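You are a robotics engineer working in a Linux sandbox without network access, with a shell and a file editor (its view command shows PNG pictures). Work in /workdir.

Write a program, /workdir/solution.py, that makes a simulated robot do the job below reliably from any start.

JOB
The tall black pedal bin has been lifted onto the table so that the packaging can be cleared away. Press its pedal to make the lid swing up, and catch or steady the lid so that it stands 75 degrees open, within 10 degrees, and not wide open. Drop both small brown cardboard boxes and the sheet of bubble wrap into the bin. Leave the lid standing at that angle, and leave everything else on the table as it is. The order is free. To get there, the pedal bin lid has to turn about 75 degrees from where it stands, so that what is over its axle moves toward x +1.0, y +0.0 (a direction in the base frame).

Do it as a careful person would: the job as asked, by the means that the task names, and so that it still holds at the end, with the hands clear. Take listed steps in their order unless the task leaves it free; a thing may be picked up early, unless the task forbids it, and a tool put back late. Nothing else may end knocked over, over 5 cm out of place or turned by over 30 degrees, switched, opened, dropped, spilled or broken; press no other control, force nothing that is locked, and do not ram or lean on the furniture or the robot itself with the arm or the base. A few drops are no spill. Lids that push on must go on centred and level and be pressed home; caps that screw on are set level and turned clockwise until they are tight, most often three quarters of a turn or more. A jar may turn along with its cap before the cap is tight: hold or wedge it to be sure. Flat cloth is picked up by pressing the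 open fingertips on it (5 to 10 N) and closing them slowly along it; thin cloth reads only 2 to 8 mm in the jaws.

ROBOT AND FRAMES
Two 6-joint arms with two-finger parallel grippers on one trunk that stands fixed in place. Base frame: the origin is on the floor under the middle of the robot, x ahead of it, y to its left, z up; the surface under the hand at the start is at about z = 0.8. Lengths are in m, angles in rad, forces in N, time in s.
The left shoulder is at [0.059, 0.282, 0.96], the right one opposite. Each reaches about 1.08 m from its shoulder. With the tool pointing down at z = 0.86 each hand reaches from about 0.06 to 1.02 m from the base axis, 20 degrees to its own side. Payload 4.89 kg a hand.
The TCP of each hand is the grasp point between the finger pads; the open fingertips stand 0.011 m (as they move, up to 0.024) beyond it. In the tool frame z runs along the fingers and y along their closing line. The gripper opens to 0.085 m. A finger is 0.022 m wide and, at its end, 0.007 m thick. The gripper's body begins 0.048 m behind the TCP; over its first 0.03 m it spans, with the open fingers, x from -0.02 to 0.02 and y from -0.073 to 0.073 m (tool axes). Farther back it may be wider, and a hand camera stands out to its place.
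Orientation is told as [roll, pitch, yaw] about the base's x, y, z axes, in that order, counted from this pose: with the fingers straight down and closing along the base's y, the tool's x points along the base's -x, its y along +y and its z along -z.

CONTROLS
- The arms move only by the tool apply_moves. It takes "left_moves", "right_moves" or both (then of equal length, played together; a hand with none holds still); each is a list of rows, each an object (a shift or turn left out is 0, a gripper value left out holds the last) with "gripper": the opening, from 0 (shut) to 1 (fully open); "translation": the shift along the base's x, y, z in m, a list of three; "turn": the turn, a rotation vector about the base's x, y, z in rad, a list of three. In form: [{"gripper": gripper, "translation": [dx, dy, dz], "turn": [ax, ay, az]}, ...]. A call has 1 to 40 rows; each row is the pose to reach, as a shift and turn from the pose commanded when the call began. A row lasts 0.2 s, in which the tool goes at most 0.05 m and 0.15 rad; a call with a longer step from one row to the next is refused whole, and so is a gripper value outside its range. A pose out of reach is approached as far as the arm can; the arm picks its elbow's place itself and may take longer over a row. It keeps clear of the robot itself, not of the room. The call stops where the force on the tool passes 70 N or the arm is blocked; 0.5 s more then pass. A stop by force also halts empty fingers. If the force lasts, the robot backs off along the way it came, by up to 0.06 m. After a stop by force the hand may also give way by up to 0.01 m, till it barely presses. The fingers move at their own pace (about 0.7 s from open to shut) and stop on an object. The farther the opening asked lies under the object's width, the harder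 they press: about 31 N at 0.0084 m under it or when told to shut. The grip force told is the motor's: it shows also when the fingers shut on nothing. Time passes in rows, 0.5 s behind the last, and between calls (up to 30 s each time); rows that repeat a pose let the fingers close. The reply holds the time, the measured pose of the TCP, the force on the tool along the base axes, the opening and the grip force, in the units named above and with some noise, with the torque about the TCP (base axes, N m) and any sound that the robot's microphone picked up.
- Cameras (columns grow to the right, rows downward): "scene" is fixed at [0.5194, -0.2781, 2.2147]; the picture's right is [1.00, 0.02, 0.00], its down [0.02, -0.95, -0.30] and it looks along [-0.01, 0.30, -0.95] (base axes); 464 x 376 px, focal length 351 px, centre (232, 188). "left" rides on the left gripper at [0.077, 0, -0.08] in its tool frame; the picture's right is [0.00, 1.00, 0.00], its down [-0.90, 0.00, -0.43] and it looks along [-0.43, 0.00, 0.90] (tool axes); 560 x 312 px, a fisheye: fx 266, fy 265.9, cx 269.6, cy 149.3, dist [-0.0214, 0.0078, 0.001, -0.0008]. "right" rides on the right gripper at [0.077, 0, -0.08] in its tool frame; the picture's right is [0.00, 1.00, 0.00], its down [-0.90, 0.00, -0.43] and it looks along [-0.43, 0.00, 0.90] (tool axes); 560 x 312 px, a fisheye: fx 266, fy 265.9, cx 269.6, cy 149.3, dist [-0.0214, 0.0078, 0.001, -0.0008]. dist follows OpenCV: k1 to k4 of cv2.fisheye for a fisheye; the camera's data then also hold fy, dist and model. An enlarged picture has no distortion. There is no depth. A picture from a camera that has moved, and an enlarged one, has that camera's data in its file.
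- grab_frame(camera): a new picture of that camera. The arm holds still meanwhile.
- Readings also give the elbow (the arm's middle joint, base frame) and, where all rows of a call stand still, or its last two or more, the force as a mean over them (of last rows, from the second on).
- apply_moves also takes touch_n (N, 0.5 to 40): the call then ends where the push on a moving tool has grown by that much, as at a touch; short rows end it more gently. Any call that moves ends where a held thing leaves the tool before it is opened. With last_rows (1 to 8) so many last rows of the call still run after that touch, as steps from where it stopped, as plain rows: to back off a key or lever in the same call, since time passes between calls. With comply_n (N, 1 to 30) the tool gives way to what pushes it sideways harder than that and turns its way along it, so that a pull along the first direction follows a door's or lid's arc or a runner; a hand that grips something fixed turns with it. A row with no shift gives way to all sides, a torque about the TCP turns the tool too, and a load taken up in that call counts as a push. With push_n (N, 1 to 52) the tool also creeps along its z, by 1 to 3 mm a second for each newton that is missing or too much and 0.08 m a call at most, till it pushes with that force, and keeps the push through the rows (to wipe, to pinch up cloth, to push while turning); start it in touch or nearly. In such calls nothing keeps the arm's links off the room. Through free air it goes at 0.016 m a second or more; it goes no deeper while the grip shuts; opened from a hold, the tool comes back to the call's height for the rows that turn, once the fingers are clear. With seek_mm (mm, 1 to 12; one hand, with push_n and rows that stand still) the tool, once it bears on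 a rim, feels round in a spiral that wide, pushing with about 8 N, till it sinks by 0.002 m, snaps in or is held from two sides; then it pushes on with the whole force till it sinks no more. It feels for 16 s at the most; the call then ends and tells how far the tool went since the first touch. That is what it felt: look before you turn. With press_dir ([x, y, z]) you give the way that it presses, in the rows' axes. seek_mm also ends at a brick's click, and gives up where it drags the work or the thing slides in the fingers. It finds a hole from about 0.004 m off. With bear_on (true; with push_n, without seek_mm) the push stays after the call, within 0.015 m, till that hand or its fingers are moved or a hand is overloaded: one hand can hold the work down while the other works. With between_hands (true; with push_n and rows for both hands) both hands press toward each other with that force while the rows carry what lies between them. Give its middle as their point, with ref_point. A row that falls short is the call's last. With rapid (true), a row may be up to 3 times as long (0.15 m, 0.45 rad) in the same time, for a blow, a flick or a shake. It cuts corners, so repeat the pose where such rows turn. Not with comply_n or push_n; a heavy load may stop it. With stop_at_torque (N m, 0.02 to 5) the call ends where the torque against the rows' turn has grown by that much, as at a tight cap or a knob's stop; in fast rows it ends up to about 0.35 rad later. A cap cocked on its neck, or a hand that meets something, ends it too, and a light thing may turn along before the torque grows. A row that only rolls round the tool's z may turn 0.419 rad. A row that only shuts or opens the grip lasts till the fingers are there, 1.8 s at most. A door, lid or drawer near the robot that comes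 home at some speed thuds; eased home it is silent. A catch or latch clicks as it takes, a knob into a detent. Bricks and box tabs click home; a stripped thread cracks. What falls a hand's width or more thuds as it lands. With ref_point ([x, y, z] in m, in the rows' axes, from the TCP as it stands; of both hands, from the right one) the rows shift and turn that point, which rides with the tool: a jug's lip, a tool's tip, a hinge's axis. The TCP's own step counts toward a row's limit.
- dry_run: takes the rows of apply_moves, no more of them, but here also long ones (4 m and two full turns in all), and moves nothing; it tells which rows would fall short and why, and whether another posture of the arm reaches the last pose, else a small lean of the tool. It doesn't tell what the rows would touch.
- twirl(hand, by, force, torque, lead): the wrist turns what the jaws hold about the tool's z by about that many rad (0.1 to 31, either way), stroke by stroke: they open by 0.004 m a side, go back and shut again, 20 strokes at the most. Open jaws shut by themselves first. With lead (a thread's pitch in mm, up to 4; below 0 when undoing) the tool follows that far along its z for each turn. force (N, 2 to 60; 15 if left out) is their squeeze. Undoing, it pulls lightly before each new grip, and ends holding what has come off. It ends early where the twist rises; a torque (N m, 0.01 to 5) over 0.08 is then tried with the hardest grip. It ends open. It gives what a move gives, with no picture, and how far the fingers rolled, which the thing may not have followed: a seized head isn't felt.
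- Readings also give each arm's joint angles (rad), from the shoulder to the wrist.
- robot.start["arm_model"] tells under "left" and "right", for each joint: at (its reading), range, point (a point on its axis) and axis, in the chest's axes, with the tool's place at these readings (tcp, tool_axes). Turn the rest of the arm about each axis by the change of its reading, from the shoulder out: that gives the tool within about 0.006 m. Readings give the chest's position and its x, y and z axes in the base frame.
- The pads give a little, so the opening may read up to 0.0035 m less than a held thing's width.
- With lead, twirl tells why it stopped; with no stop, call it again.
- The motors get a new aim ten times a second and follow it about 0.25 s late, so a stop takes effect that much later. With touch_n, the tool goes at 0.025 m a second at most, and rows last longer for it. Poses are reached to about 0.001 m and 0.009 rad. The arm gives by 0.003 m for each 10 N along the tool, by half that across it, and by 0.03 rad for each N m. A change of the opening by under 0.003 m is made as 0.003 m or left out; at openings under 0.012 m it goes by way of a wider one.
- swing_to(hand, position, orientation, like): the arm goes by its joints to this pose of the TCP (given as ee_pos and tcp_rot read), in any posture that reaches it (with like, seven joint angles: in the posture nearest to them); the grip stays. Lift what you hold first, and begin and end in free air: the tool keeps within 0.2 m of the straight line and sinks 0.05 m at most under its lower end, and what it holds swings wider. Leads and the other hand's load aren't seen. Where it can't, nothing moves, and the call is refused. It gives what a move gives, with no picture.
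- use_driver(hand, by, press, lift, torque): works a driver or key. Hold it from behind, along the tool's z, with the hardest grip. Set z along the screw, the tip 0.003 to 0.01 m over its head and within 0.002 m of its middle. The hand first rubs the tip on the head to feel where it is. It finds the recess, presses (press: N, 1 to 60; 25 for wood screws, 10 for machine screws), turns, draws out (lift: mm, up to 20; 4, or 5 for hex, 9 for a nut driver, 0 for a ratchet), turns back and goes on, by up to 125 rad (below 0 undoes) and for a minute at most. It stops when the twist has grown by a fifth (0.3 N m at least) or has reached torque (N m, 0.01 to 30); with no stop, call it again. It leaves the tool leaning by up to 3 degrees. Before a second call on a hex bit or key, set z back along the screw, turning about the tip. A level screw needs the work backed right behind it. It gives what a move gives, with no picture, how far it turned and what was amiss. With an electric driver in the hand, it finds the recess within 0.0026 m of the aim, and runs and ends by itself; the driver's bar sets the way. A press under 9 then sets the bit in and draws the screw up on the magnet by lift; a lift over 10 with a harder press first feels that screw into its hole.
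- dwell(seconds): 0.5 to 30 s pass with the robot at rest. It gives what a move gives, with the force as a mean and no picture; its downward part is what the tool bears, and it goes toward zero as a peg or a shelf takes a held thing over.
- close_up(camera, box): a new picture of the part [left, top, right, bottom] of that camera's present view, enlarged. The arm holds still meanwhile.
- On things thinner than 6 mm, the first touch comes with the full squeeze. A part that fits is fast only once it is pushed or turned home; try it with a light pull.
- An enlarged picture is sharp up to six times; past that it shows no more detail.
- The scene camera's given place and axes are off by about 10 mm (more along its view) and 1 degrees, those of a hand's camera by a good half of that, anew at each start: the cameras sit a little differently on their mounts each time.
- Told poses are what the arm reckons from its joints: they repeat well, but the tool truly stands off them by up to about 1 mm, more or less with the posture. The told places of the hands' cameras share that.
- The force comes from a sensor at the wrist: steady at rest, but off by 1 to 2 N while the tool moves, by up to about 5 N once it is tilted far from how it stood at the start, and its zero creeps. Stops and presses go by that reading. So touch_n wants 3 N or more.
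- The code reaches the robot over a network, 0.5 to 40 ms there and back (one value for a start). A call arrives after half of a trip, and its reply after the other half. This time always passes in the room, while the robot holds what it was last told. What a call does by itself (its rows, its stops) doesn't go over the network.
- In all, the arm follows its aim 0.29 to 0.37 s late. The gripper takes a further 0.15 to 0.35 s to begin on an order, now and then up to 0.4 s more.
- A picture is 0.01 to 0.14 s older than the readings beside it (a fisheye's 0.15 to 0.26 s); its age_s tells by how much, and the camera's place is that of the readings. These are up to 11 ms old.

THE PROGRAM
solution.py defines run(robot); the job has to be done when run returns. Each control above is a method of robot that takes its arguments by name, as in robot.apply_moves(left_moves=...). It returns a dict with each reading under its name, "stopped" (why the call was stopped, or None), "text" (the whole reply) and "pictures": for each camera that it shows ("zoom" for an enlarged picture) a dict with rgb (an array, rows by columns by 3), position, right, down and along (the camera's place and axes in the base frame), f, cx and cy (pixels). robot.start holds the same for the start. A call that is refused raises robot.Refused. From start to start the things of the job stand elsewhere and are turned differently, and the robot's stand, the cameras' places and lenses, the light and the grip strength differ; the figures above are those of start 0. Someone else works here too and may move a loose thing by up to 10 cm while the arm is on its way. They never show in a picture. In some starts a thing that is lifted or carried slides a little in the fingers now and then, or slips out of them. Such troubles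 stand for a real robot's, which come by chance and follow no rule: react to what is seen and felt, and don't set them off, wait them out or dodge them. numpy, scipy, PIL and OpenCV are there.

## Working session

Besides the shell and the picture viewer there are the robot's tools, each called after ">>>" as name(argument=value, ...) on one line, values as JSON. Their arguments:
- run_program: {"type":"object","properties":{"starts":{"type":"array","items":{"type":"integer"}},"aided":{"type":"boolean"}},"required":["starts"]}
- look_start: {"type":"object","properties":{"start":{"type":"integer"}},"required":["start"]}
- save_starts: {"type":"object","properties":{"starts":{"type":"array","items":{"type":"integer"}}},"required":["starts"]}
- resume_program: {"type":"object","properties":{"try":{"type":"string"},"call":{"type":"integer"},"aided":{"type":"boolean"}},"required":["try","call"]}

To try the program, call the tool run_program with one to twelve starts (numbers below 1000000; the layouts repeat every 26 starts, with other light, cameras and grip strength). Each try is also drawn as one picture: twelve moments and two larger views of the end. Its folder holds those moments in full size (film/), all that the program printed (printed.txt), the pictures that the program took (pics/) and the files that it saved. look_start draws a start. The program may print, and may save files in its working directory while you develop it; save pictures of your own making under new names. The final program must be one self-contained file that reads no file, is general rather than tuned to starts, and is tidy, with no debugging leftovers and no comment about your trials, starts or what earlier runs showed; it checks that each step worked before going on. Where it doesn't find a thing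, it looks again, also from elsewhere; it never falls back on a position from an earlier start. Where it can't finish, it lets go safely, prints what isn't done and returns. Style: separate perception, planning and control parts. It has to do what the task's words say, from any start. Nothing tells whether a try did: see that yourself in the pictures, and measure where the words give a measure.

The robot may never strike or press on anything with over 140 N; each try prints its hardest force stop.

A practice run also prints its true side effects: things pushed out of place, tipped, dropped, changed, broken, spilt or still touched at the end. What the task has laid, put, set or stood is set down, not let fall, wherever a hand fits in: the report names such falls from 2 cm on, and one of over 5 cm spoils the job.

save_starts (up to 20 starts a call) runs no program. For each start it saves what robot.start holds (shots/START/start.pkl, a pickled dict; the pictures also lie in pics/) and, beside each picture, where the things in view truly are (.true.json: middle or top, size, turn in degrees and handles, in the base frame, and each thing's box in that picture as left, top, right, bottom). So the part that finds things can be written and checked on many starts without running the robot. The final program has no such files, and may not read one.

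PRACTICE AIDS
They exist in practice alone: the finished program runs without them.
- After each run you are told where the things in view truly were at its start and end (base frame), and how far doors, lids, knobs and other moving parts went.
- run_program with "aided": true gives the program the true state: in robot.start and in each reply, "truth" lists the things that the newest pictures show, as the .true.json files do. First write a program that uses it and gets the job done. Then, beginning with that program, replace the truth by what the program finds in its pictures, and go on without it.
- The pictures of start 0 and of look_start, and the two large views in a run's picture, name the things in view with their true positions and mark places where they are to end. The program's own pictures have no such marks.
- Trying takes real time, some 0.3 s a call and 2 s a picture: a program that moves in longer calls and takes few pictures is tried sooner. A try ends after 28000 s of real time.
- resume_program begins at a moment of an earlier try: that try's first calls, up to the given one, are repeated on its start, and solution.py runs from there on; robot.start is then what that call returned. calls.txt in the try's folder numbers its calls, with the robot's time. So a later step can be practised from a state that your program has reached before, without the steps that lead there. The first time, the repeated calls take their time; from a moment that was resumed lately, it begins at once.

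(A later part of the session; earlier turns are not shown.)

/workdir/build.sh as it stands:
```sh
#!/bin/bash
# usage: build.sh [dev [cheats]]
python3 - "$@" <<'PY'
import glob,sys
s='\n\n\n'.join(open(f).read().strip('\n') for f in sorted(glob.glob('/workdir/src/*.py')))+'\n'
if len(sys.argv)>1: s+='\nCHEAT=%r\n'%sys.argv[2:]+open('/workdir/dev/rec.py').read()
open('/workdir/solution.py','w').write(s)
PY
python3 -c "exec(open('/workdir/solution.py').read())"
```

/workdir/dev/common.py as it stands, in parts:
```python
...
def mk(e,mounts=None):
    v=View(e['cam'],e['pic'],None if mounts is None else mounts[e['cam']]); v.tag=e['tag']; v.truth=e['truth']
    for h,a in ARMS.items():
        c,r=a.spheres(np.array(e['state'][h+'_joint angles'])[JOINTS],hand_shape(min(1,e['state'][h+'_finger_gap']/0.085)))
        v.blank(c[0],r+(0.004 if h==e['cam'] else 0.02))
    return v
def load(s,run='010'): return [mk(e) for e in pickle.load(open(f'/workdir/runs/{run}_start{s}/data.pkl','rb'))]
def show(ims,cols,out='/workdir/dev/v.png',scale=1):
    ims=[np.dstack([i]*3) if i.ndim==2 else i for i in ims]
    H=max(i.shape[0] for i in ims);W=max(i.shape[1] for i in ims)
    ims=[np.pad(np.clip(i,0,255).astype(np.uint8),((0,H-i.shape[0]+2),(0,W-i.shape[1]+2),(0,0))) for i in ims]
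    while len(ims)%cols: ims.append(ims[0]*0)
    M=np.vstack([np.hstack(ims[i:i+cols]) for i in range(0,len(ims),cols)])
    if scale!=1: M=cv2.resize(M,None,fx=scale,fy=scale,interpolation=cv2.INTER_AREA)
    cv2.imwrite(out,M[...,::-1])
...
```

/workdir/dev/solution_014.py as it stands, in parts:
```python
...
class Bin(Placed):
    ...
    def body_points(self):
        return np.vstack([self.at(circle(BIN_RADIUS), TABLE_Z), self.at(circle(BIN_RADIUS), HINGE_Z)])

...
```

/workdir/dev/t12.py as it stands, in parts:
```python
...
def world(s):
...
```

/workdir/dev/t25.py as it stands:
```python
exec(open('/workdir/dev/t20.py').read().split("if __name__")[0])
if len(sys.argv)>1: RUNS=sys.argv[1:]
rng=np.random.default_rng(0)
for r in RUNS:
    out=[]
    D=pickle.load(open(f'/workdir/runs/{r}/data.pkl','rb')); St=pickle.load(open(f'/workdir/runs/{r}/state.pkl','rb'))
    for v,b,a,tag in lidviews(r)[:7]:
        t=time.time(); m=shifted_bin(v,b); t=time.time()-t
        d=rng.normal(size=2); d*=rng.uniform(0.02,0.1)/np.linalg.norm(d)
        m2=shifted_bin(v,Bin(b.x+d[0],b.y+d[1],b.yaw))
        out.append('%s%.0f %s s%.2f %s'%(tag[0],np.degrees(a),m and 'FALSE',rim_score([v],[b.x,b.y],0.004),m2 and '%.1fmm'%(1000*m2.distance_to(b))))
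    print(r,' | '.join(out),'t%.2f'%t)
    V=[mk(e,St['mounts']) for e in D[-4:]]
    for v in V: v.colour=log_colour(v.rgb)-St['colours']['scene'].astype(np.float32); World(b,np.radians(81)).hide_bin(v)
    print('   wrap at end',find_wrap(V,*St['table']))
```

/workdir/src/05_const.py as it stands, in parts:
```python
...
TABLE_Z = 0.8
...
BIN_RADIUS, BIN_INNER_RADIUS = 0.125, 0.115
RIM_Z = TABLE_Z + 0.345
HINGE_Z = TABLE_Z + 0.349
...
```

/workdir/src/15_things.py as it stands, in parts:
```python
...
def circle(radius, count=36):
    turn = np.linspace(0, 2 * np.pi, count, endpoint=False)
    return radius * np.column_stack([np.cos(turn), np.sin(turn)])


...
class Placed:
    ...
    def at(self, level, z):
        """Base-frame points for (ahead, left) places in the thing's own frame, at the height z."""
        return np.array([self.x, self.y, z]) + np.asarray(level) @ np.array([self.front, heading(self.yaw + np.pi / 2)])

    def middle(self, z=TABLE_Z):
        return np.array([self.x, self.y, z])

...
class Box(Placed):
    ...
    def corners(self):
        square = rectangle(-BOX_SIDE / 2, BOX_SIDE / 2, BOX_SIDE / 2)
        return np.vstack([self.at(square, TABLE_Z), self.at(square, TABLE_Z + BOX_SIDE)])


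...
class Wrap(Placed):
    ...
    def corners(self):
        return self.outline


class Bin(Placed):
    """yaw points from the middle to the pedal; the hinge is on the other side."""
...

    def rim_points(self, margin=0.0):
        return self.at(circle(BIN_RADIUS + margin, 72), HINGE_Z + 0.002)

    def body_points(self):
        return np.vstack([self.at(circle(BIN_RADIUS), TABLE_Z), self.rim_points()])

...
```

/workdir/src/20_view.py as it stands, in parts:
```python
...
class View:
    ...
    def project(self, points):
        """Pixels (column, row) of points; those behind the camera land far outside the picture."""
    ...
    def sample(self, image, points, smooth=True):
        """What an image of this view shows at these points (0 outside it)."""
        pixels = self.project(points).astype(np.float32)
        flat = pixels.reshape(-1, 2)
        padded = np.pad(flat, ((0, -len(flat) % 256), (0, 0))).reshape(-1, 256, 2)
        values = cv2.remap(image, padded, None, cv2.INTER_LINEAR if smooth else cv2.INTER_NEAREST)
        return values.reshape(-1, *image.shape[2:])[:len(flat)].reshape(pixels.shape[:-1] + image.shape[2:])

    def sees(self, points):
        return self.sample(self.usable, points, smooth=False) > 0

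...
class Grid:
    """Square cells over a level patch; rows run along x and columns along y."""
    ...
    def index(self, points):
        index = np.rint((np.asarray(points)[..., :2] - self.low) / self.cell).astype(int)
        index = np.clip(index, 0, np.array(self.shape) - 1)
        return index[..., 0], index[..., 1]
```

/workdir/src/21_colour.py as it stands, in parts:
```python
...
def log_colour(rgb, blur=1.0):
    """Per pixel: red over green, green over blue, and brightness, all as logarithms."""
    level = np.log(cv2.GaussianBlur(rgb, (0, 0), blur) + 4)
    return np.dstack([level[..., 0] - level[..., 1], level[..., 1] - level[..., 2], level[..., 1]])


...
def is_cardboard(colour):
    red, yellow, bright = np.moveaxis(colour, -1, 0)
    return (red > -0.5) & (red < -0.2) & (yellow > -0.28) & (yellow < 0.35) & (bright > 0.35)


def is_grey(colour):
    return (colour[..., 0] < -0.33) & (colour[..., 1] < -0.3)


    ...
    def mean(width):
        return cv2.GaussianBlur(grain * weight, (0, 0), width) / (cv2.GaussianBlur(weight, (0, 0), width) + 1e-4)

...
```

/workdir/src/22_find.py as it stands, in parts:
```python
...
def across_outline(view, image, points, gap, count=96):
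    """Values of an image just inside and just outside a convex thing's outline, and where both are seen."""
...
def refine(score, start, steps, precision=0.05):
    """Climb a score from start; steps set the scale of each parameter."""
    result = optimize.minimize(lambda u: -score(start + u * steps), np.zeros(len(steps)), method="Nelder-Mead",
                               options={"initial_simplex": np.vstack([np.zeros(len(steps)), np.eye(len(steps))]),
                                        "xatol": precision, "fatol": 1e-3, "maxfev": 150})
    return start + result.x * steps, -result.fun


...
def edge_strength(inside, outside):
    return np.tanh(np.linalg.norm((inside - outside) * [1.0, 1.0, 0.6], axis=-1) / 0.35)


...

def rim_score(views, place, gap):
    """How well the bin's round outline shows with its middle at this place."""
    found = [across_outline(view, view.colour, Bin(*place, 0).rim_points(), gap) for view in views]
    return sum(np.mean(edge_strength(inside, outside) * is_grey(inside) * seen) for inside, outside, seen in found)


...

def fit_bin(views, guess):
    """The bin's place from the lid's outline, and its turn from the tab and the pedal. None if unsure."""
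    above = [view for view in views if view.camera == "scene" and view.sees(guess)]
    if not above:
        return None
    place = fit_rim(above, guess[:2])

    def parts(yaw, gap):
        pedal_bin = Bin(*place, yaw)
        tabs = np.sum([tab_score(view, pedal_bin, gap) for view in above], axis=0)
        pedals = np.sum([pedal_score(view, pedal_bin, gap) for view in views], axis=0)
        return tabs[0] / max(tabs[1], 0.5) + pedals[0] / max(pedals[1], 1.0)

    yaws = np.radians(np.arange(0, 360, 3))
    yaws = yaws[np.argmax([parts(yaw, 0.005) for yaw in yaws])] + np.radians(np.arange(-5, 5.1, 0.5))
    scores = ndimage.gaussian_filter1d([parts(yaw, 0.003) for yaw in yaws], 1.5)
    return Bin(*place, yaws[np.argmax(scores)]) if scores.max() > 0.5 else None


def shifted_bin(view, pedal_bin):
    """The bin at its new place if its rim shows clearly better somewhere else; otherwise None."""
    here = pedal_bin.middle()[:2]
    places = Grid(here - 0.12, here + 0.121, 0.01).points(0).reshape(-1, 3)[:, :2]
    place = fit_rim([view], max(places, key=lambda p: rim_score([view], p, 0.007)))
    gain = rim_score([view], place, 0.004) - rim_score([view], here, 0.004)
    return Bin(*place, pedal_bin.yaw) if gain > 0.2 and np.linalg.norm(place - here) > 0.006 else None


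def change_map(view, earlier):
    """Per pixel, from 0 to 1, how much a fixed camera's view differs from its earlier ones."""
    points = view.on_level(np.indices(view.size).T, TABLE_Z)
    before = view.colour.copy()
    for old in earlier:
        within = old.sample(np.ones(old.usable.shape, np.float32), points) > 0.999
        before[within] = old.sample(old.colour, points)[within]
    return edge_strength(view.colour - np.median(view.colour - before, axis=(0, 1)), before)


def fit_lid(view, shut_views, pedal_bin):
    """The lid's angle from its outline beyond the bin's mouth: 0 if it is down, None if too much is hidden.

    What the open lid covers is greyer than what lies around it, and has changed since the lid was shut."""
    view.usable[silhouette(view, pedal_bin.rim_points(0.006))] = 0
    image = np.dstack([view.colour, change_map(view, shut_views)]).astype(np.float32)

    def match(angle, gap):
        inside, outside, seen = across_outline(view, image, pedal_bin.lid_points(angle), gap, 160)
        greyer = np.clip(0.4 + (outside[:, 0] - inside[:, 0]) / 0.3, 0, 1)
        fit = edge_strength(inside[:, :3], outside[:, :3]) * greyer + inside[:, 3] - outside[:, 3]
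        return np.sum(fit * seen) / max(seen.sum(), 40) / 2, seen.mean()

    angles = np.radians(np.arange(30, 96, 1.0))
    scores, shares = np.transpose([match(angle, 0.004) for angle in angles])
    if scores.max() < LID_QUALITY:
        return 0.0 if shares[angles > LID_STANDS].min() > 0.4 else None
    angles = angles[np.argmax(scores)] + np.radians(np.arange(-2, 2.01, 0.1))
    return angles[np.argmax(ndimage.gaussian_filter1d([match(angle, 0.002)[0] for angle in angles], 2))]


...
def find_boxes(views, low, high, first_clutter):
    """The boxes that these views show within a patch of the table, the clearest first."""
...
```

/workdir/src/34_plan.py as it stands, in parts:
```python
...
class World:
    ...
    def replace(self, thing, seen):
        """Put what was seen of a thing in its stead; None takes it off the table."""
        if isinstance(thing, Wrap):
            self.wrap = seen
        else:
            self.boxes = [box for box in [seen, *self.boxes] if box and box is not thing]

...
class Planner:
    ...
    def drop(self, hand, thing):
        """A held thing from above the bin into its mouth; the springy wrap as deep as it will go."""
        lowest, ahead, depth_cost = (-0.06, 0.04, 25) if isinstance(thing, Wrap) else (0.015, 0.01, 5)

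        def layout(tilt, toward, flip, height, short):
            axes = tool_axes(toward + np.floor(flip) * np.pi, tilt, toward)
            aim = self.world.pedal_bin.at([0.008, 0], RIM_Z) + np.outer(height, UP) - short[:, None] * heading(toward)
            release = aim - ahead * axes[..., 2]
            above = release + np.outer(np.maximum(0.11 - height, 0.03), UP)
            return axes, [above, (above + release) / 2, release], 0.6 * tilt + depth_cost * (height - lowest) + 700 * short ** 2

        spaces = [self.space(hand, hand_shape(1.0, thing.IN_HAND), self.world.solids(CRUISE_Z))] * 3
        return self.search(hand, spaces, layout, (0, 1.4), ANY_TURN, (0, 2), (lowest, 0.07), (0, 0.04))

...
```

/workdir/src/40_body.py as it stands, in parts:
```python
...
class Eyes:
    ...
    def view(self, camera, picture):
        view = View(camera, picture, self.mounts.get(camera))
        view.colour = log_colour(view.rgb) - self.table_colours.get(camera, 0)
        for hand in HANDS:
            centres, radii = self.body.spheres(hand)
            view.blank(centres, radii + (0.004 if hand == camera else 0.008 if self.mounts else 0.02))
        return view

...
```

```bash
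cd /workdir && cat > dev/ed.py <<'E'
def sub(p,*pairs):
    s=open(p).read()
    for a,b in pairs:
        assert s.count(a)==1,(p,a,s.count(a))
        s=s.replace(a,b)
    open(p,'w').write(s)
def between(p,a,b,new):
    s=open(p).read(); i=s.index(a); j=s.index(b,i) if b else len(s)
    open(p,'w').write(s[:i]+new+s[j:])
E
python3 - <<'E'
exec(open('/workdir/dev/ed.py').read())
sub('src/05_const.py',('RIM_Z = TABLE_Z + 0.345','RIM_Z = TABLE_Z + 0.34'))
sub('src/15_things.py',('''    def rim_points(self, margin=0.0):
        return self.at(circle(BIN_RADIUS + margin, 72), HINGE_Z + 0.002)

''',''),('self.rim_points()','self.at(circle(BIN_RADIUS), HINGE_Z)'))
p='src/22_find.py'
between(p,'def rim_score(','def fit_bin(','''def rim_score(views, place, z, gap):
    """How well the bin's round outline shows with its middle at this place and height."""
    points = Bin(*place, 0).at(circle(BIN_RADIUS, 72), z)
    found = [across_outline(view, view.colour, points, gap) for view in views]
    return sum(np.mean(edge_strength(inside, outside) * is_grey(inside) * seen) for inside, outside, seen in found)


def fit_rim(views, place, z):
    for gap in (0.012, 0.005, 0.002):
        place, _ = refine(lambda p: rim_score(views, p, z, gap), place, np.full(2, gap))
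    return place


''')
between(p,'def shifted_bin(','def change_map(','''def shifted_bin(view, pedal_bin, lid_angle):
    """The bin at its new place if its rim shows clearly better somewhere else; otherwise None."""
    here, z = pedal_bin.middle()[:2], RIM_Z if lid_angle else HINGE_Z
    places = Grid(here - 0.12, here + 0.121, 0.01).points(z).reshape(-1, 3)[:, :2]
    place = fit_rim([view], max(places, key=lambda p: rim_score([view], p, z, 0.007)), z)
    gain = rim_score([view], place, z, 0.004) - rim_score([view], here, z, 0.004)
    return Bin(*place, pedal_bin.yaw) if gain > 0.15 and np.linalg.norm(place - here) > 0.015 else None


''')
sub(p,('fit_rim(above, guess[:2])','fit_rim(above, guess[:2], HINGE_Z + 0.002)'),('pedal_bin.rim_points(0.006)','pedal_bin.at(circle(BIN_RADIUS + 0.006), HINGE_Z)'))
sub('src/50_job.py',('shifted_bin(view, pedal_bin)','shifted_bin(view, pedal_bin, self.world.lid_angle)'))
sub('src/34_plan.py',('(-0.06, 0.04, 25) if isinstance(thing, Wrap) else (0.015, 0.01, 5)','(-0.055, 0.04, 25) if isinstance(thing, Wrap) else (0.01, 0.01, 5)'))
E
sed -i 's/shifted_bin(v,b)/shifted_bin(v,b,a)/; s/b.y+d\[1\],b.yaw))/b.y+d[1],b.yaw),a)/; s/\[b.x,b.y\],0.004/[b.x,b.y],RIM_Z,0.004/' dev/t25.py; python3 dev/t25.py | grep -v wrap; ./build.sh dev
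```

```text
013_start0 o68 None s0.83 1.2mm | o77 None s0.39 1.1mm | o81 None s0.35 9.0mm | o81 None s0.33 None | l81 None s0.94 0.5mm | d81 None s0.48 9.5mm | l81 None s0.95 0.3mm t0.09
014_start9 o64 None s0.79 0.2mm | o77 None s0.62 0.2mm | o81 None s0.67 0.6mm | o81 None s0.67 0.5mm | l81 None s0.93 0.4mm | l81 None s0.93 0.6mm | d81 None s0.61 0.2mm t0.08
014_start21 o61 None s0.66 0.4mm | o68 None s0.69 0.5mm | o75 None s0.73 8.5mm | o79 None s0.79 0.9mm | o81 None s0.81 0.8mm | l81 None s0.80 0.7mm | d81 None s0.47 10.4mm t0.09
014_start4 o62 None s0.88 1.3mm | o68 None s0.85 0.8mm | o76 None s0.55 0.9mm | o81 None s0.62 0.7mm | o81 None s0.62 0.8mm | l81 None s0.93 1.4mm | d81 None s0.71 0.7mm t0.09
014_start17 o62 None s0.62 9.3mm | o68 None s0.66 0.1mm | o76 None s0.46 None | o80 None s0.51 0.4mm | o82 None s0.50 0.2mm | l82 None s0.84 0.3mm | d82 None s0.61 1.3mm t0.09
014_start3 o68 None s0.89 2.2mm | o76 None s0.57 1.2mm | o80 None s0.57 0.6mm | o82 None s0.55 0.6mm | l82 None s0.93 0.7mm | d82 None s0.69 0.7mm | l82 None s0.92 0.8mm t0.09
014_start23 o65 None s0.91 2.0mm | o76 None s0.55 0.6mm | o80 None s0.61 1.3mm | o82 None s0.63 0.5mm | l82 None s0.92 1.4mm | d82 None s0.72 1.6mm | l82 None s0.92 1.3mm t0.09
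```

```bash
cd /workdir && sed -i 's/gain > 0.15 and np.linalg.norm(place - here) > 0.015/gain > 0.2 and np.linalg.norm(place - here) > 0.007/' src/22_find.py && python3 dev/t25.py | grep -c FALSE; ./build.sh dev
```

```text
0
```

>>> run_program(starts=[17,7,13,24,11,12], aided=true)

```text
start 17: the program ran to its end; ended at 1286 s after 659 calls; force stops 0; side effects: none; picture: runs/019_start17/film.png
truly, at the start (base frame, m): pedal middle [0.798, 0.036, 0.839], turned to -0.0 degrees (shut 0.0, open 6.0); pedal bin lid middle [0.773, 0.183, 1.163], turned to -0.0 degrees (shut 0.0, open 94.0); tamper box middle [0.632, -0.307, 0.834], turned 52.0 degrees; pedal bin middle [0.773, 0.184, 0.972], turned 10.0 degrees; bubble wrap middle [0.694, -0.069, 0.803], its own corners [[0.645, 0.028, 0.809], [0.647, -0.167, 0.809], [0.753, -0.17, 0.803], [0.745, 0.029, 0.803]], 100% lying open; basket box middle [0.37, -0.146, 0.832], turned 81.0 degrees; brew lever middle [0.647, 0.57, 1.048], turned to -0.0 degrees (shut 0.0, open 62.0); tamper box lid middle [0.629, -0.304, 0.868], turned to -0.0 degrees (shut 0.0, open 150.0); espresso cup middle [0.575, 0.36, 0.828], turned 180.0 degrees; basket box lid middle [0.366, -0.145, 0.864], turned to -0.0 degrees (shut 0.0, open 150.0); tamper cap middle [0.61, -0.48, 0.858], turned -90.0 degrees; espresso cup middle [0.59, 0.45, 0.828], turned 110.0 degrees
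truly, at the end (base frame, m): pedal middle [0.798, 0.036, 0.839], turned to -0.0 degrees (shut 0.0, open 6.0); pedal bin lid middle [0.753, 0.3, 1.276], turned to 80.4 degrees (shut 0.0, open 94.0); tamper box middle [0.632, -0.307, 0.834], turned 52.0 degrees; pedal bin middle [0.773, 0.184, 0.972], turned 10.0 degrees; bubble wrap middle [0.694, -0.069, 0.803], its own corners [[0.645, 0.028, 0.809], [0.647, -0.167, 0.809], [0.753, -0.17, 0.803], [0.745, 0.029, 0.803]], 100% lying open; basket box middle [0.734, 0.242, 0.858], turned 52.0 degrees; milk pitcher middle [0.43, 0.568, 0.847], turned -90.0 degrees; brew lever middle [0.647, 0.57, 1.048], turned to -0.0 degrees (shut 0.0, open 62.0)
truly, parts that move: pedal turns from 0 (shut) to 6 (open) degrees: -0 at the start, -0 to 6.5 on the way, -0 at the end; pedal bin lid turns from 0 (shut) to 94 (open) degrees: -0 at the start, -0 to 80.4 on the way, 80.4 at the end; brew lever turns from 0 (shut) to 62 (open) degrees: -0 at the start, -0 to -0 on the way, -0 at the end; tamper box lid turns from 0 (shut) to 150 (open) degrees: -0 at the start, -0 to -0 on the way, -0 at the end; basket box lid turns from 0 (shut) to 150 (open) degrees: -0 at the start, -0 to -0 on the way, 0 at the end; steam knob turns from 0 (shut) to 120 (open) degrees: 0 at the start, 0 to 0 on the way, 0 at the end; steam wand turns from 0 (shut) to 55 (open) degrees: -0 at the start, -0 to -0 on the way, -0 at the end
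Looking again, as the box doesn't stay in place.
Looking again, as the box doesn't stay in place.
Looking again, as the box doesn't stay in place.
Looking again, as the box doesn't stay in place.
Looking again, as the box doesn't stay in place.
Looking again, as the box doesn't stay in place.
Looking again, as the box doesn't stay in place.
Looking again, as the box doesn't stay in place.
Looking again, as the box doesn't stay in place.
Looking again, as the box doesn't stay in place.
Looking again, as the box doesn't stay in place.
Looking again, as the box doesn't stay in place.
Looking again, as the box doesn't stay in place.
Looking again, as the box doesn't stay in place.
Looking again, as the box doesn't stay in place.
Looking again, as the box doesn't stay in place.
Looking again, as the box doesn't stay in place.
Looking again, as the box doesn't stay in place.
Looking again, as the box doesn't stay in place.
Looking again, as the box doesn't stay in place.
Looking again, as the box doesn't stay in place.
Looking again, as the box doesn't stay in place.
Looking again, as the box doesn't stay in place.
Looking again, as the box doesn't stay in place.
Looking again, as the box doesn't stay in place.
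Looking again, as the box doesn't stay in place.
Looking again, as the box doesn't stay in place.
Not done: 1 box not seen into the bin.
Not done: 1 bubble wrap not seen into the bin.
The lid stands at 80.7 degrees.

start 7: the program ran to its end; ended at 290 s after 113 calls; force stops 0; side effects: none; picture: runs/019_start7/film.png
truly, at the start (base frame, m): pedal middle [0.53, 0.22, 0.839], turned to -0.0 degrees (shut 0.0, open 6.0); pedal bin lid middle [0.679, 0.22, 1.163], turned to -0.0 degrees (shut 0.0, open 94.0); tamper box middle [0.726, -0.257, 0.834], turned -108.0 degrees; pedal bin middle [0.68, 0.22, 0.972], turned -90.0 degrees; bubble wrap middle [0.644, -0.019, 0.803], its own corners [[0.595, 0.078, 0.809], [0.597, -0.117, 0.809], [0.703, -0.12, 0.803], [0.695, 0.079, 0.803]], 100% lying open; basket box middle [0.626, -0.222, 0.832], turned -176.0 degrees; basket box lid middle [0.626, -0.226, 0.864], turned to -0.0 degrees (shut 0.0, open 150.0); brew lever middle [0.597, 0.62, 1.048], turned to -0.0 degrees (shut 0.0, open 62.0); tamper cap middle [0.56, -0.43, 0.858], turned -90.0 degrees; espresso cup middle [0.525, 0.41, 0.828], turned 180.0 degrees; tamper box lid middle [0.73, -0.258, 0.868], turned to -0.0 degrees (shut 0.0, open 150.0); coffee tamper middle [0.56, -0.43, 0.831], turned -90.0 degrees
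truly, at the end (base frame, m): pedal middle [0.53, 0.22, 0.839], turned to -0.0 degrees (shut 0.0, open 6.0); pedal bin lid middle [0.796, 0.22, 1.276], turned to 79.5 degrees (shut 0.0, open 94.0); tamper box middle [0.615, 0.243, 0.858], turned 138.0 degrees; pedal bin middle [0.68, 0.22, 0.972], turned -90.0 degrees; bubble wrap middle [0.675, 0.225, 0.899], its own corners [[0.571, 0.231, 0.897], [0.723, 0.134, 0.9], [0.79, 0.217, 0.895], [0.621, 0.318, 0.896]], 100% lying open; basket box middle [0.742, 0.189, 0.858], turned -112.0 degrees; brew lever middle [0.597, 0.62, 1.048], turned to -0.0 degrees (shut 0.0, open 62.0); milk pitcher middle [0.38, 0.618, 0.847], turned -90.0 degrees; tamper cap middle [0.56, -0.43, 0.858], turned -90.0 degrees; espresso cup middle [0.525, 0.41, 0.828], turned 180.0 degrees
truly, parts that move: pedal turns from 0 (shut) to 6 (open) degrees: -0 at the start, -0 to 6.5 on the way, -0 at the end; pedal bin lid turns from 0 (shut) to 94 (open) degrees: -0 at the start, -0 to 79.6 on the way, 79.5 at the end; basket box lid turns from 0 (shut) to 150 (open) degrees: -0 at the start, -0 to 2.8 on the way, 0 at the end; brew lever turns from 0 (shut) to 62 (open) degrees: -0 at the start, -0 to -0 on the way, -0 at the end; tamper box lid turns from 0 (shut) to 150 (open) degrees: -0 at the start, -0 to 3 on the way, 0 at the end; steam wand turns from 0 (shut) to 55 (open) degrees: -0 at the start, -0 to -0 on the way, -0 at the end; steam knob turns from 0 (shut) to 120 (open) degrees: 0 at the start, 0 to 0 on the way, 0 at the end
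The lid stands at 80.6 degrees.

start 13: the program ran to its end; ended at 278 s after 110 calls; force stops 0; side effects: none; picture: runs/019_start13/film.png
truly, at the start (base frame, m): pedal middle [0.53, 0.27, 0.839], turned to -0.0 degrees (shut 0.0, open 6.0); pedal bin lid middle [0.679, 0.27, 1.163], turned to -0.0 degrees (shut 0.0, open 94.0); tamper box middle [0.663, -0.215, 0.834], turned -174.0 degrees; pedal bin middle [0.68, 0.27, 0.972], turned -90.0 degrees; bubble wrap middle [0.644, 0.031, 0.803], its own corners [[0.595, 0.128, 0.809], [0.597, -0.067, 0.809], [0.703, -0.07, 0.803], [0.695, 0.129, 0.803]], 100% lying open; basket box middle [0.68, -0.112, 0.832], turned -6.0 degrees; tamper cap middle [0.56, -0.38, 0.858], turned -90.0 degrees; tamper box lid middle [0.663, -0.219, 0.868], turned to -0.0 degrees (shut 0.0, open 150.0); coffee tamper middle [0.56, -0.38, 0.831], turned -90.0 degrees; basket box lid middle [0.68, -0.108, 0.864], turned to -0.0 degrees (shut 0.0, open 150.0); tamping mat middle [0.56, -0.38, 0.803], turned -86.0 degrees
truly, at the end (base frame, m): pedal middle [0.53, 0.27, 0.839], turned to -0.0 degrees (shut 0.0, open 6.0); pedal bin lid middle [0.798, 0.27, 1.276], turned to 80.4 degrees (shut 0.0, open 94.0); tamper box middle [0.65, 0.295, 0.858], turned -144.0 degrees; pedal bin middle [0.68, 0.27, 0.972], turned -90.0 degrees; bubble wrap middle [0.698, 0.294, 0.887], its own corners [[0.609, 0.258, 0.913], [0.776, 0.233, 0.859], [0.781, 0.324, 0.827], [0.616, 0.358, 0.908]], 82% lying open; basket box middle [0.709, 0.212, 0.858], turned 35.0 degrees; brew lever middle [0.597, 0.67, 1.048], turned to -0.0 degrees (shut 0.0, open 62.0); tamper cap middle [0.56, -0.38, 0.858], turned -90.0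 degrees; milk pitcher middle [0.38, 0.668, 0.847], turned -90.0 degrees; espresso cup middle [0.525, 0.46, 0.828], turned 180.0 degrees
truly, parts that move: pedal turns from 0 (shut) to 6 (open) degrees: -0 at the start, -0 to 6.5 on the way, -0 at the end; pedal bin lid turns from 0 (shut) to 94 (open) degrees: -0 at the start, -0 to 80.5 on the way, 80.4 at the end; tamper box lid turns from 0 (shut) to 150 (open) degrees: -0 at the start, -0 to -0 on the way, -0 at the end; basket box lid turns from 0 (shut) to 150 (open) degrees: -0 at the start, -0 to 2.4 on the way, 2.4 at the end; brew lever turns from 0 (shut) to 62 (open) degrees: -0 at the start, -0 to -0 on the way, -0 at the end; steam wand turns from 0 (shut) to 55 (open) degrees: -0 at the start, -0 to -0 on the way, -0 at the end; steam knob turns from 0 (shut) to 120 (open) degrees: 0 at the start, 0 to 0 on the way, 0 at the end; piston rod slides from 0 (shut) to 36 (open) mm: -0 at the start, -0 to -0 on the way, -0 at the end
The lid stands at 80.9 degrees.

start 24: the program ran to its end; ended at 277 s after 116 calls; force stops 0; side effects: none; picture: runs/019_start24/film.png
truly, at the start (base frame, m): pedal middle [0.58, 0.27, 0.839], turned to -0.0 degrees (shut 0.0, open 6.0); pedal bin lid middle [0.729, 0.27, 1.163], turned to -0.0 degrees (shut 0.0, open 94.0); tamper box middle [0.602, -0.125, 0.834], turned 70.0 degrees; pedal bin middle [0.73, 0.27, 0.972], turned -90.0 degrees; bubble wrap middle [0.694, 0.031, 0.803], its own corners [[0.645, 0.128, 0.809], [0.647, -0.067, 0.809], [0.753, -0.07, 0.803], [0.745, 0.129, 0.803]], 100% lying open; basket box middle [0.541, 0.139, 0.832], turned -141.0 degrees; basket box lid middle [0.544, 0.136, 0.864], turned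 to -0.0 degrees (shut 0.0, open 150.0); tamper cap middle [0.61, -0.38, 0.858], turned -90.0 degrees; tamper box lid middle [0.598, -0.124, 0.868], turned to -0.0 degrees (shut 0.0, open 150.0); coffee tamper middle [0.61, -0.38, 0.831], turned -90.0 degrees; espresso cup middle [0.575, 0.46, 0.828], turned 180.0 degrees; tamping mat middle [0.61, -0.38, 0.803], turned -86.0 degrees; brew lever middle [0.647, 0.67, 1.048], turned to -0.0 degrees (shut 0.0, open 62.0)
truly, at the end (base frame, m): pedal middle [0.58, 0.27, 0.839], turned to -0.0 degrees (shut 0.0, open 6.0); pedal bin lid middle [0.847, 0.27, 1.276], turned to 80.1 degrees (shut 0.0, open 94.0); tamper box middle [0.793, 0.301, 0.857], turned 121.0 degrees; pedal bin middle [0.73, 0.27, 0.972], turned -90.0 degrees; bubble wrap middle [0.729, 0.277, 0.895], its own corners [[0.627, 0.295, 0.896], [0.767, 0.182, 0.884], [0.842, 0.256, 0.897], [0.686, 0.375, 0.891]], 100% lying open; basket box middle [0.698, 0.295, 0.856], turned -134.0 degrees; milk pitcher middle [0.43, 0.668, 0.847], turned -90.0 degrees
truly, parts that move: pedal turns from 0 (shut) to 6 (open) degrees: -0 at the start, -0 to 6.5 on the way, -0 at the end; pedal bin lid turns from 0 (shut) to 94 (open) degrees: -0 at the start, -0 to 80.2 on the way, 80.1 at the end; basket box lid turns from 0 (shut) to 150 (open) degrees: -0 at the start, -0 to 5.7 on the way, 0.1 at the end; tamper box lid turns from 0 (shut) to 150 (open) degrees: -0 at the start, -0 to 2.2 on the way, 2.2 at the end; brew lever turns from 0 (shut) to 62 (open) degrees: -0 at the start, -0 to -0 on the way, -0 at the end; steam wand turns from 0 (shut) to 55 (open) degrees: -0 at the start, -0 to -0 on the way, -0 at the end; steam knob turns from 0 (shut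) to 120 (open) degrees: 0 at the start, 0 to 0 on the way, 0 at the end; piston rod slides from 0 (shut) to 36 (open) mm: -0 at the start, -0 to -0 on the way, -0 at the end
The lid stands at 81.0 degrees.

start 11: the program ran to its end; ended at 268 s after 110 calls; force stops 0; side effects: none; picture: runs/019_start11/film.png
truly, at the start (base frame, m): pedal middle [0.58, 0.17, 0.839], turned to -0.0 degrees (shut 0.0, open 6.0); pedal bin lid middle [0.729, 0.17, 1.163], turned to -0.0 degrees (shut 0.0, open 94.0); tamper box middle [0.929, -0.201, 0.834], turned 15.0 degrees; pedal bin middle [0.73, 0.17, 0.972], turned -90.0 degrees; bubble wrap middle [0.694, -0.069, 0.803], its own corners [[0.645, 0.028, 0.809], [0.647, -0.167, 0.809], [0.753, -0.17, 0.803], [0.745, 0.029, 0.803]], 100% lying open; basket box middle [0.343, -0.272, 0.832], turned 104.0 degrees; brew lever middle [0.647, 0.57, 1.048], turned to -0.0 degrees (shut 0.0, open 62.0); basket box lid middle [0.339, -0.273, 0.864], turned to -0.0 degrees (shut 0.0, open 150.0); espresso cup middle [0.575, 0.36, 0.828], turned 180.0 degrees; tamper cap middle [0.61, -0.48, 0.858], turned -90.0 degrees; espresso cup middle [0.59, 0.45, 0.828], turned 110.0 degrees
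truly, at the end (base frame, m): pedal middle [0.58, 0.17, 0.839], turned to -0.0 degrees (shut 0.0, open 6.0); pedal bin lid middle [0.848, 0.17, 1.276], turned to 80.3 degrees (shut 0.0, open 94.0); tamper box middle [0.712, 0.101, 0.857], turned -26.0 degrees; pedal bin middle [0.73, 0.17, 0.972], turned -90.0 degrees; bubble wrap middle [0.743, 0.191, 0.877], its own corners [[0.645, 0.198, 0.899], [0.775, 0.11, 0.828], [0.841, 0.193, 0.825], [0.7, 0.281, 0.907]], 87% lying open; basket box middle [0.729, 0.211, 0.856], turned 45.0 degrees; milk pitcher middle [0.43, 0.568, 0.847], turned -90.0 degrees; brew lever middle [0.647, 0.57, 1.048], turned to -0.0 degrees (shut 0.0, open 62.0)
truly, parts that move: pedal turns from 0 (shut) to 6 (open) degrees: -0 at the start, -0 to 6.5 on the way, -0 at the end; pedal bin lid turns from 0 (shut) to 94 (open) degrees: -0 at the start, -0 to 80.4 on the way, 80.3 at the end; brew lever turns from 0 (shut) to 62 (open) degrees: -0 at the start, -0 to -0 on the way, -0 at the end; basket box lid turns from 0 (shut) to 150 (open) degrees: -0 at the start, -0 to -0 on the way, -0 at the end; steam wand turns from 0 (shut) to 55 (open) degrees: -0 at the start, -0 to -0 on the way, -0 at the end; steam knob turns from 0 (shut) to 120 (open) degrees: 0 at the start, 0 to 0 on the way, 0 at the end; piston rod slides from 0 (shut) to 36 (open) mm: -0 at the start, -0 to -0 on the way, -0 at the end; tamper box lid turns from 0 (shut) to 150 (open) degrees: -0 at the start, -0 to 0.2 on the way, 0.2 at the end
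The lid stands at 81.0 degrees.

start 12: the program ran to its end; ended at 387 s after 160 calls; force stops 0; side effects: none; picture: runs/019_start12/film.png
truly, at the start (base frame, m): pedal middle [0.58, 0.17, 0.839], turned to -0.0 degrees (shut 0.0, open 6.0); pedal bin lid middle [0.729, 0.17, 1.163], turned to -0.0 degrees (shut 0.0, open 94.0); tamper box middle [0.934, -0.207, 0.834], turned 155.0 degrees; pedal bin middle [0.73, 0.17, 0.972], turned -90.0 degrees; bubble wrap middle [0.694, -0.069, 0.803], its own corners [[0.645, 0.028, 0.809], [0.647, -0.167, 0.809], [0.753, -0.17, 0.803], [0.745, 0.029, 0.803]], 100% lying open; basket box middle [0.471, -0.146, 0.832], turned -176.0 degrees; brew lever middle [0.647, 0.57, 1.048], turned to -0.0 degrees (shut 0.0, open 62.0); basket box lid middle [0.471, -0.15, 0.864], turned to -0.0 degrees (shut 0.0, open 150.0); espresso cup middle [0.575, 0.36, 0.828], turned 180.0 degrees; tamper cap middle [0.61, -0.48, 0.858], turned -90.0 degrees; espresso cup middle [0.59, 0.45, 0.828], turned 110.0 degrees
truly, at the end (base frame, m): pedal middle [0.58, 0.17, 0.839], turned to -0.0 degrees (shut 0.0, open 6.0); pedal bin lid middle [0.848, 0.17, 1.276], turned to 80.3 degrees (shut 0.0, open 94.0); tamper box middle [0.793, 0.138, 0.857], turned 52.0 degrees; pedal bin middle [0.73, 0.17, 0.972], turned -90.0 degrees; bubble wrap middle [0.736, 0.181, 0.897], its own corners [[0.633, 0.192, 0.895], [0.78, 0.087, 0.898], [0.845, 0.167, 0.911], [0.687, 0.277, 0.89]], 100% lying open; basket box middle [0.709, 0.178, 0.856], turned -139.0 degrees; milk pitcher middle [0.43, 0.568, 0.847], turned -90.0 degrees; brew lever middle [0.647, 0.57, 1.048], turned to -0.0 degrees (shut 0.0, open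 62.0)
truly, parts that move: pedal turns from 0 (shut) to 6 (open) degrees: -0 at the start, -0 to 6.5 on the way, -0 at the end; pedal bin lid turns from 0 (shut) to 94 (open) degrees: -0 at the start, -0 to 80.4 on the way, 80.3 at the end; brew lever turns from 0 (shut) to 62 (open) degrees: -0 at the start, -0 to -0 on the way, -0 at the end; basket box lid turns from 0 (shut) to 150 (open) degrees: -0 at the start, -0 to -0 on the way, -0 at the end; steam wand turns from 0 (shut) to 55 (open) degrees: -0 at the start, -0 to -0 on the way, -0 at the end; steam knob turns from 0 (shut) to 120 (open) degrees: 0 at the start, 0 to 0 on the way, 0 at the end; piston rod slides from 0 (shut) to 36 (open) mm: -0 at the start, -0 to -0 on the way, -0 at the end; tamper box lid turns from 0 (shut) to 150 (open) degrees: -0 at the start, -0 to -0 on the way, -0 at the end
Looking again, as the box doesn't stay in place.
Looking again, as the box doesn't stay in place.
The lid stands at 81.1 degrees.
```

```bash
cd /workdir && sed -n 1,48p runs/019_start17/log.txt | cut -c1-150; grep -n "look_at \|working\|squeeze\|TROUBLE" runs/019_start12/log.txt | cut -c1-120; for s in 7 13 24 11; do grep "look_at_bin\|squeeze" runs/019_start$s/log.txt | head -12| awk '{printf "%s/%s/%s ", $2,$3,$NF}'; echo; done
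```

```text
    0 survey
   33 find_bin Bin(0.773 0.185 279) true [0.773, 0.184, 0.972] 10.0
   33 find_things Box(0.631 -0.305 52) Box(0.368 -0.145 81) Wrap(0.689 -0.068 86) true [[0.632, -0.307, 0.834], [0.37, -0.146, 0.832], [0.694, -0.069,
   33 open_lid
   51 working right tilt44 az18 at[0.757, 0.021, 0.838] c4.4
   57 look_at_bin 0.0 true -0.0
   66    !  ['heard: click']
   66 look_at_bin 62.1 true 61.1
   68 look_at_bin 68.9 true 68.2
   68 working left tilt50 az57 at[0.728, 0.245, 1.37] c1.9
   75 push_lid left tilt50 az57 at[0.728, 0.245, 1.37] c1.9
   80 look_at_bin 75.8 true 75.3
   83 look_at_bin 79.9 true 79.4
   85 look_at_bin 80.8 true 80.4
  109 look_at_bin 80.7 true 80.4
  109 find_things Box(0.368 -0.145 81) Box(0.630 -0.306 52) Wrap(0.695 -0.065 90) true [[0.632, -0.307, 0.834], [0.37, -0.146, 0.832], [0.694, -0.069,
  109 take Box(0.368 -0.145 81)
  117 look_at Box(0.368 -0.145 81)
  117 working right tilt0 az81 at[0.368, -0.145, 0.844] c0.0
  125 look_at Box(0.368 -0.145 81)
  125 close_on Box(0.368 -0.145 81) right tilt0 az81 at[0.368, -0.145, 0.844] c0.0
  132    squeeze 0.0673 21.0
  137 drop
  137 working right tilt40 az42 at[0.766, 0.169, 1.168] c0.7 
  144 look_at_bin 80.7 true 80.4
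  152    !  ['heard: thud']
  160 look_at_bin 80.7 true 80.4
  160 find_things Box(0.630 -0.306 52) Wrap(0.695 -0.065 90) true [[0.632, -0.307, 0.834], [0.734, 0.242, 0.858], [0.694, -0.069, 0.803]]
  160 take Box(0.630 -0.306 52)
  168 look_at Box(0.631 -0.305 52)
  168 working right tilt29 az-128 at[0.626, -0.311, 0.853] c2.9
  175 look_at None
  177 look_at Box(0.630 -0.305 52)
  177 working right tilt29 az-128 at[0.625, -0.311, 0.853] c3.0
  185 look_at None
  187 look_at Box(0.630 -0.305 52)
  187 working right tilt29 az-128 at[0.626, -0.311, 0.853] c2.9
  194 look_at None
  196 TROUBLE the box doesn't stay in place
  201 look_at_bin 80.7 true 80.4
  201 find_things Box(0.630 -0.306 52) Wrap(0.695 -0.065 90) true [[0.632, -0.307, 0.834], [0.734, 0.242, 0.858], [0.694, -0.069, 0.803]]
  201 take Box(0.630 -0.306 52)
  209 look_at Box(0.630 -0.305 52)
  209 working right tilt30 az-128 at[0.626, -0.311, 0.853] c2.8
  217 look_at None
  219 look_at Box(0.630 -0.305 52)
  219 working right tilt30 az-128 at[0.625, -0.311, 0.854] c2.8
  226 look_at None
5:   52 working left tilt31 az-13 at[0.57, 0.171, 0.842] c2.1
9:   67 working right tilt89 az19 at[0.793, 0.171, 1.363] c0.6
17:  120 look_at Box(0.471 -0.146 4)
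18:  120 working left tilt3 az-86 at[0.471, -0.148, 0.845] c0.1
19:  127 look_at Box(0.471 -0.146 4)
21:  135    squeeze 0.0671 12.5
23:  139 working left tilt3 az-54 at[0.722, 0.173, 1.16] c0.2 
29:  173 look_at Box(0.933 -0.206 65)
30:  173 working right tilt9 az-25 at[0.936, -0.208, 0.846] c1.5
31:  180 look_at None
32:  182 look_at Box(0.933 -0.206 65)
33:  182 working right tilt9 az-25 at[0.936, -0.207, 0.846] c1.5
34:  189 look_at None
35:  192 look_at Box(0.933 -0.206 65)
36:  192 working right tilt9 az-25 at[0.936, -0.208, 0.846] c1.5
37:  199 look_at None
38:  201 TROUBLE the box doesn't stay in place
42:  220 look_at Box(0.934 -0.206 65)
43:  220 working right tilt9 az-25 at[0.937, -0.208, 0.846] c1.7
44:  227 look_at None
45:  229 look_at Box(0.933 -0.206 65)
46:  229 working right tilt9 az-25 at[0.936, -0.207, 0.846] c1.7
47:  236 look_at None
48:  238 look_at Box(0.933 -0.206 65)
49:  238 working right tilt9 az-25 at[0.936, -0.208, 0.846] c1.7
50:  245 look_at None
51:  248 TROUBLE the box doesn't stay in place
55:  265 look_at Box(0.933 -0.206 65)
56:  265 working right tilt9 az-25 at[0.936, -0.207, 0.846] c1.7
57:  273 look_at None
58:  275 look_at Box(0.933 -0.206 65)
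59:  275 working right tilt9 az-25 at[0.936, -0.207, 0.846] c1.7
60:  282 look_at Box(0.933 -0.206 65)
62:  292    squeeze 0.0644 13.6
64:  297 working right tilt33 az50 at[0.718, 0.167, 1.158] c0.5 
70:  332 look_at Wrap(0.690 -0.070 85)
71:  332 working right tilt4 az-4 at[0.677, -0.07, 0.828] c0.4
72:  340 look_at Wrap(0.690 -0.069 86)
77:  358 working right tilt33 az41 at[0.705, 0.156, 1.122] c0.9 
look_at_bin/0.0/-0.0 look_at_bin/69.0/68.2 look_at_bin/76.1/75.4 look_at_bin/80.5/79.5 look_at_bin/80.6/79.6 squeeze/0.0672/11.3 look_at_bin/80.7/79.6 look_at_bin/80.6/79.5 squeeze/0.0664/10.5 look_at_bin/80.6/79.5 look_at_bin/80.6/79.5 look_at_bin/80.6/79.5 
look_at_bin/0.0/-0.0 look_at_bin/68.9/68.2 look_at_bin/75.9/75.3 look_at_bin/80.0/79.5 look_at_bin/80.8/80.4 look_at_bin/80.9/80.5 squeeze/0.0672/16.1 look_at_bin/80.9/80.5 look_at_bin/80.9/80.5 squeeze/0.0665/10.9 look_at_bin/80.9/80.5 look_at_bin/80.9/80.5 
look_at_bin/0.0/-0.0 look_at_bin/68.8/68.2 look_at_bin/76.9/75.6 look_at_bin/80.3/79.3 look_at_bin/81.0/80.1 look_at_bin/81.1/80.2 squeeze/0.064/19.7 look_at_bin/81.1/80.2 look_at_bin/81.1/80.2 squeeze/0.067/15.7 look_at_bin/81.1/80.2 look_at_bin/81.1/80.2 
look_at_bin/0.0/-0.0 look_at_bin/69.5/68.2 look_at_bin/76.4/75.5 look_at_bin/80.2/79.6 look_at_bin/81.0/80.3 look_at_bin/81.0/80.4 squeeze/0.0667/12.1 look_at_bin/81.0/80.4 look_at_bin/81.0/80.4 squeeze/0.0653/8.9 look_at_bin/81.0/80.4 look_at_bin/81.0/80.4 
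```

```bash
cd /workdir && cat > dev/t27.py <<'E'
exec(open('/workdir/dev/common.py').read())
ims=[]
_fb=fit_box; C=[]
def fit_box(v,g):
    r=_fb(v,g); C.append(r); return r
for r,n in [a.split(':') for a in sys.argv[1:]]:
    D=pickle.load(open(f'/workdir/runs/{r}/data.pkl','rb')); St=pickle.load(open(f'/workdir/runs/{r}/state.pkl','rb'))
    E=[(i,e) for i,e in enumerate(D) if e['tag']=='take/look_at']
    for k in map(int,n.split(',')):
        i,e=E[k]
        v=mk(e,St['mounts']); v.colour=log_colour(v.rgb)-St['colours'][e['cam']].astype(np.float32)
        C.clear(); m=v.position[:2]; find_boxes([v],m-0.25,m+0.25,None); print(r,k,[(round(b.x,3),round(b.y,3),round(float(q),2)) for b,q in C])
        im=v.rgb.copy(); im[v.usable==0]=im[v.usable==0]*0.7+[40,0,0]; im=im.astype(np.uint8)
        cb=is_cardboard(v.colour); im[cb&(np.indices(cb.shape).sum(0)%6==0)]=(0,0,255)
        for b,q in C: cv2.polylines(im,[np.rint(v.project(b.corners()[4:])).astype(np.int32)],True,(0,255,0),1)
        ims.append(im)
show(ims,3)
E
python3 dev/t27.py 019_start17:1,2,3 019_start12:1,2,3
```

```text
019_start17 1 [(np.float64(0.368), np.float64(-0.145), 0.93)]
019_start17 2 [(np.float64(0.631), np.float64(-0.305), 1.1)]
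019_start17 3 []
019_start12 1 [(np.float64(0.471), np.float64(-0.146), 0.67)]
019_start12 2 [(np.float64(0.933), np.float64(-0.206), 1.11)]
019_start12 3 []
```

View /workdir/dev/v.png

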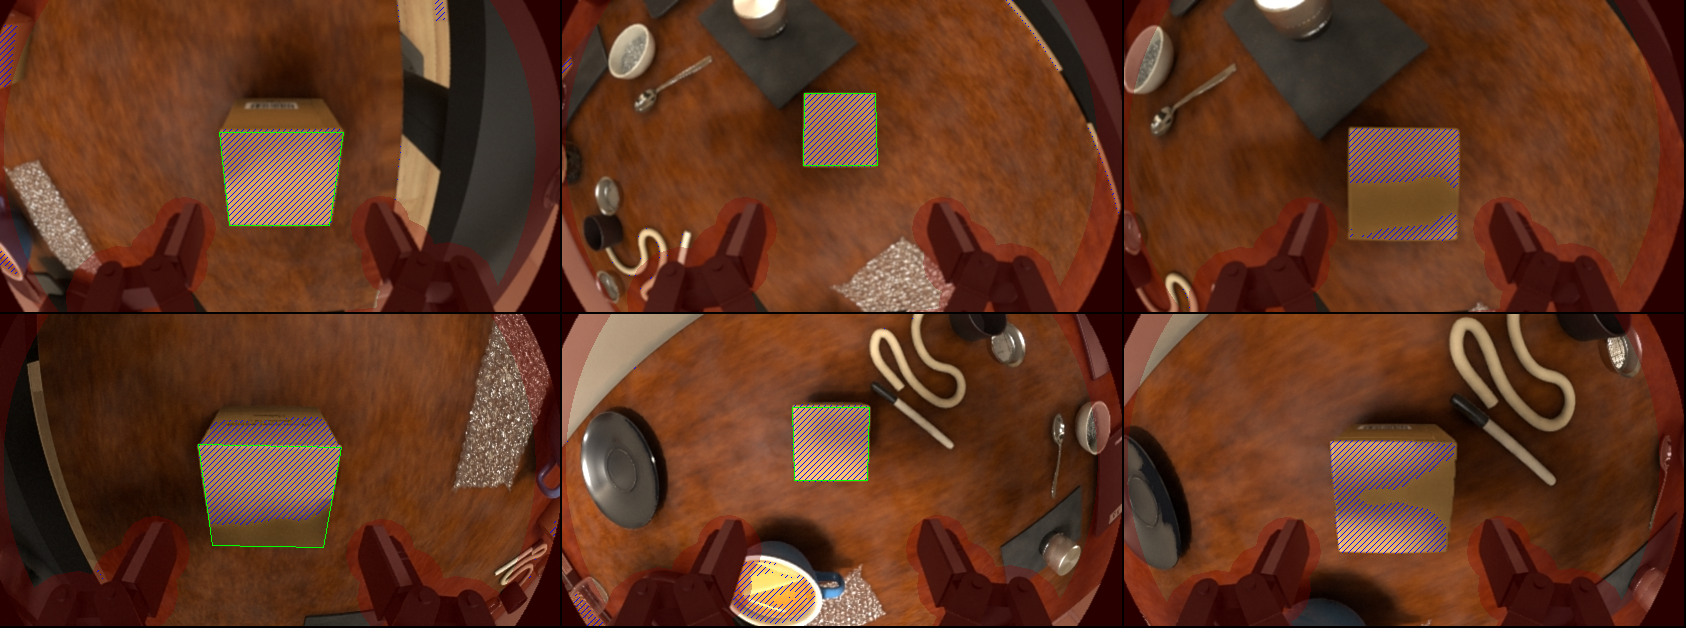

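```bash
cd /workdir && cat > dev/t28.py <<'E'
exec(open('/workdir/dev/common.py').read())
for r in sorted(glob.glob('/workdir/runs/01[349]_start*')):
    D=pickle.load(open(f'{r}/data.pkl','rb')); St=pickle.load(open(f'{r}/state.pkl','rb'))
    I=[];O=[]
    for e in [e for e in D if e['tag']=='take/look_at'][:8]:
        v=mk(e,St['mounts']); v.colour=log_colour(v.rgb)-St['colours'][e['cam']].astype(np.float32)
        for n in('tamper box','basket box'):
            t=e['truth'].get(n)
            if not t or t['centre'][2]>0.84 or np.linalg.norm(v.position-t['centre'])>0.35: continue
            B=Box(*t['centre'][:2],np.radians(t['yaw']))
            P=B.at(np.random.uniform(-.027,.027,(300,2)),0.866); I.append(v.sample(v.colour,P)[v.sees(P)])
            i,o,s=across_outline(v,v.colour,B.corners(),0.008); O.append(o[s])
    I=np.vstack(I);O=np.vstack(O); d=I[I[:,2]<=np.percentile(I[:,2],5)]; l=I[I[:,2]>=np.percentile(I[:,2],70)]; od=O[O[:,2]<=np.percentile(O[:,2],10)]
    print(r[-12:],'dark',np.median(d,0).round(2),'lit',np.median(l,0).round(2),'out dark',np.median(od,0).round(2),'out',np.percentile(O[:,0],[5,50,95]).round(2))
E
python3 dev/t28.py
```

```text
s/013_start0 dark [-0.3  -0.06  0.52] lit [-0.36 -0.1   1.02] out dark [ 0.1   0.14 -0.92] out [-0.38  0.    0.13]
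/014_start17 dark [-0.27 -0.01  0.44] lit [-0.35 -0.09  0.94] out dark [ 0.13  0.24 -1.  ] out [-0.46  0.04  0.15]
/014_start21 dark [-0.28 -0.04  0.29] lit [-0.36 -0.12  1.04] out dark [ 0.31  0.11 -1.53] out [-0.19 -0.05  0.32]
/014_start23 dark [-0.28 -0.02  0.3 ] lit [-0.37 -0.15  1.11] out dark [ 0.24  0.25 -1.05] out [-0.16  0.01  0.25]
s/014_start3 dark [-0.28 -0.    0.31] lit [-0.36 -0.1   0.99] out dark [ 0.19  0.2  -1.14] out [-0.1   0.02  0.19]
s/014_start4 dark [-0.27 -0.02  0.18] lit [-0.38 -0.13  1.02] out dark [ 0.09  0.13 -0.78] out [-0.09  0.01  0.12]
s/014_start9 dark [-0.28 -0.02  0.29] lit [-0.38 -0.15  1.21] out dark [ 0.35  0.04 -1.68] out [-0.39 -0.03  0.35]
/019_start11 dark [-0.31 -0.06  0.56] lit [-0.36 -0.12  1.08] out dark [ 0.17  0.34 -0.79] out [-0.1  -0.    0.17]
/019_start12 dark [-0.29 -0.04  0.24] lit [-0.36 -0.13  0.99] out dark [ 0.2   0.25 -1.24] out [-0.16  0.    0.2 ]
/019_start13 dark [-0.25  0.04  0.02] lit [-0.36 -0.13  0.98] out dark [ 0.18  0.22 -1.06] out [-0.33  0.06  0.2 ]
/019_start17 dark [-0.25  0.04  0.22] lit [-0.35 -0.09  0.96] out dark [ 0.16  0.21 -1.2 ] out [-0.14  0.02  0.16]
/019_start24 dark [-0.29 -0.06  0.51] lit [-0.4  -0.15  1.17] out dark [ 0.06  0.12 -0.54] out [-0.1  -0.01  0.1 ]
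s/019_start7 dark [-0.26  0.01  0.5 ] lit [-0.36 -0.11  1.05] out dark [ 0.2   0.34 -0.92] out [-0.09  0.03  0.2 ]
```

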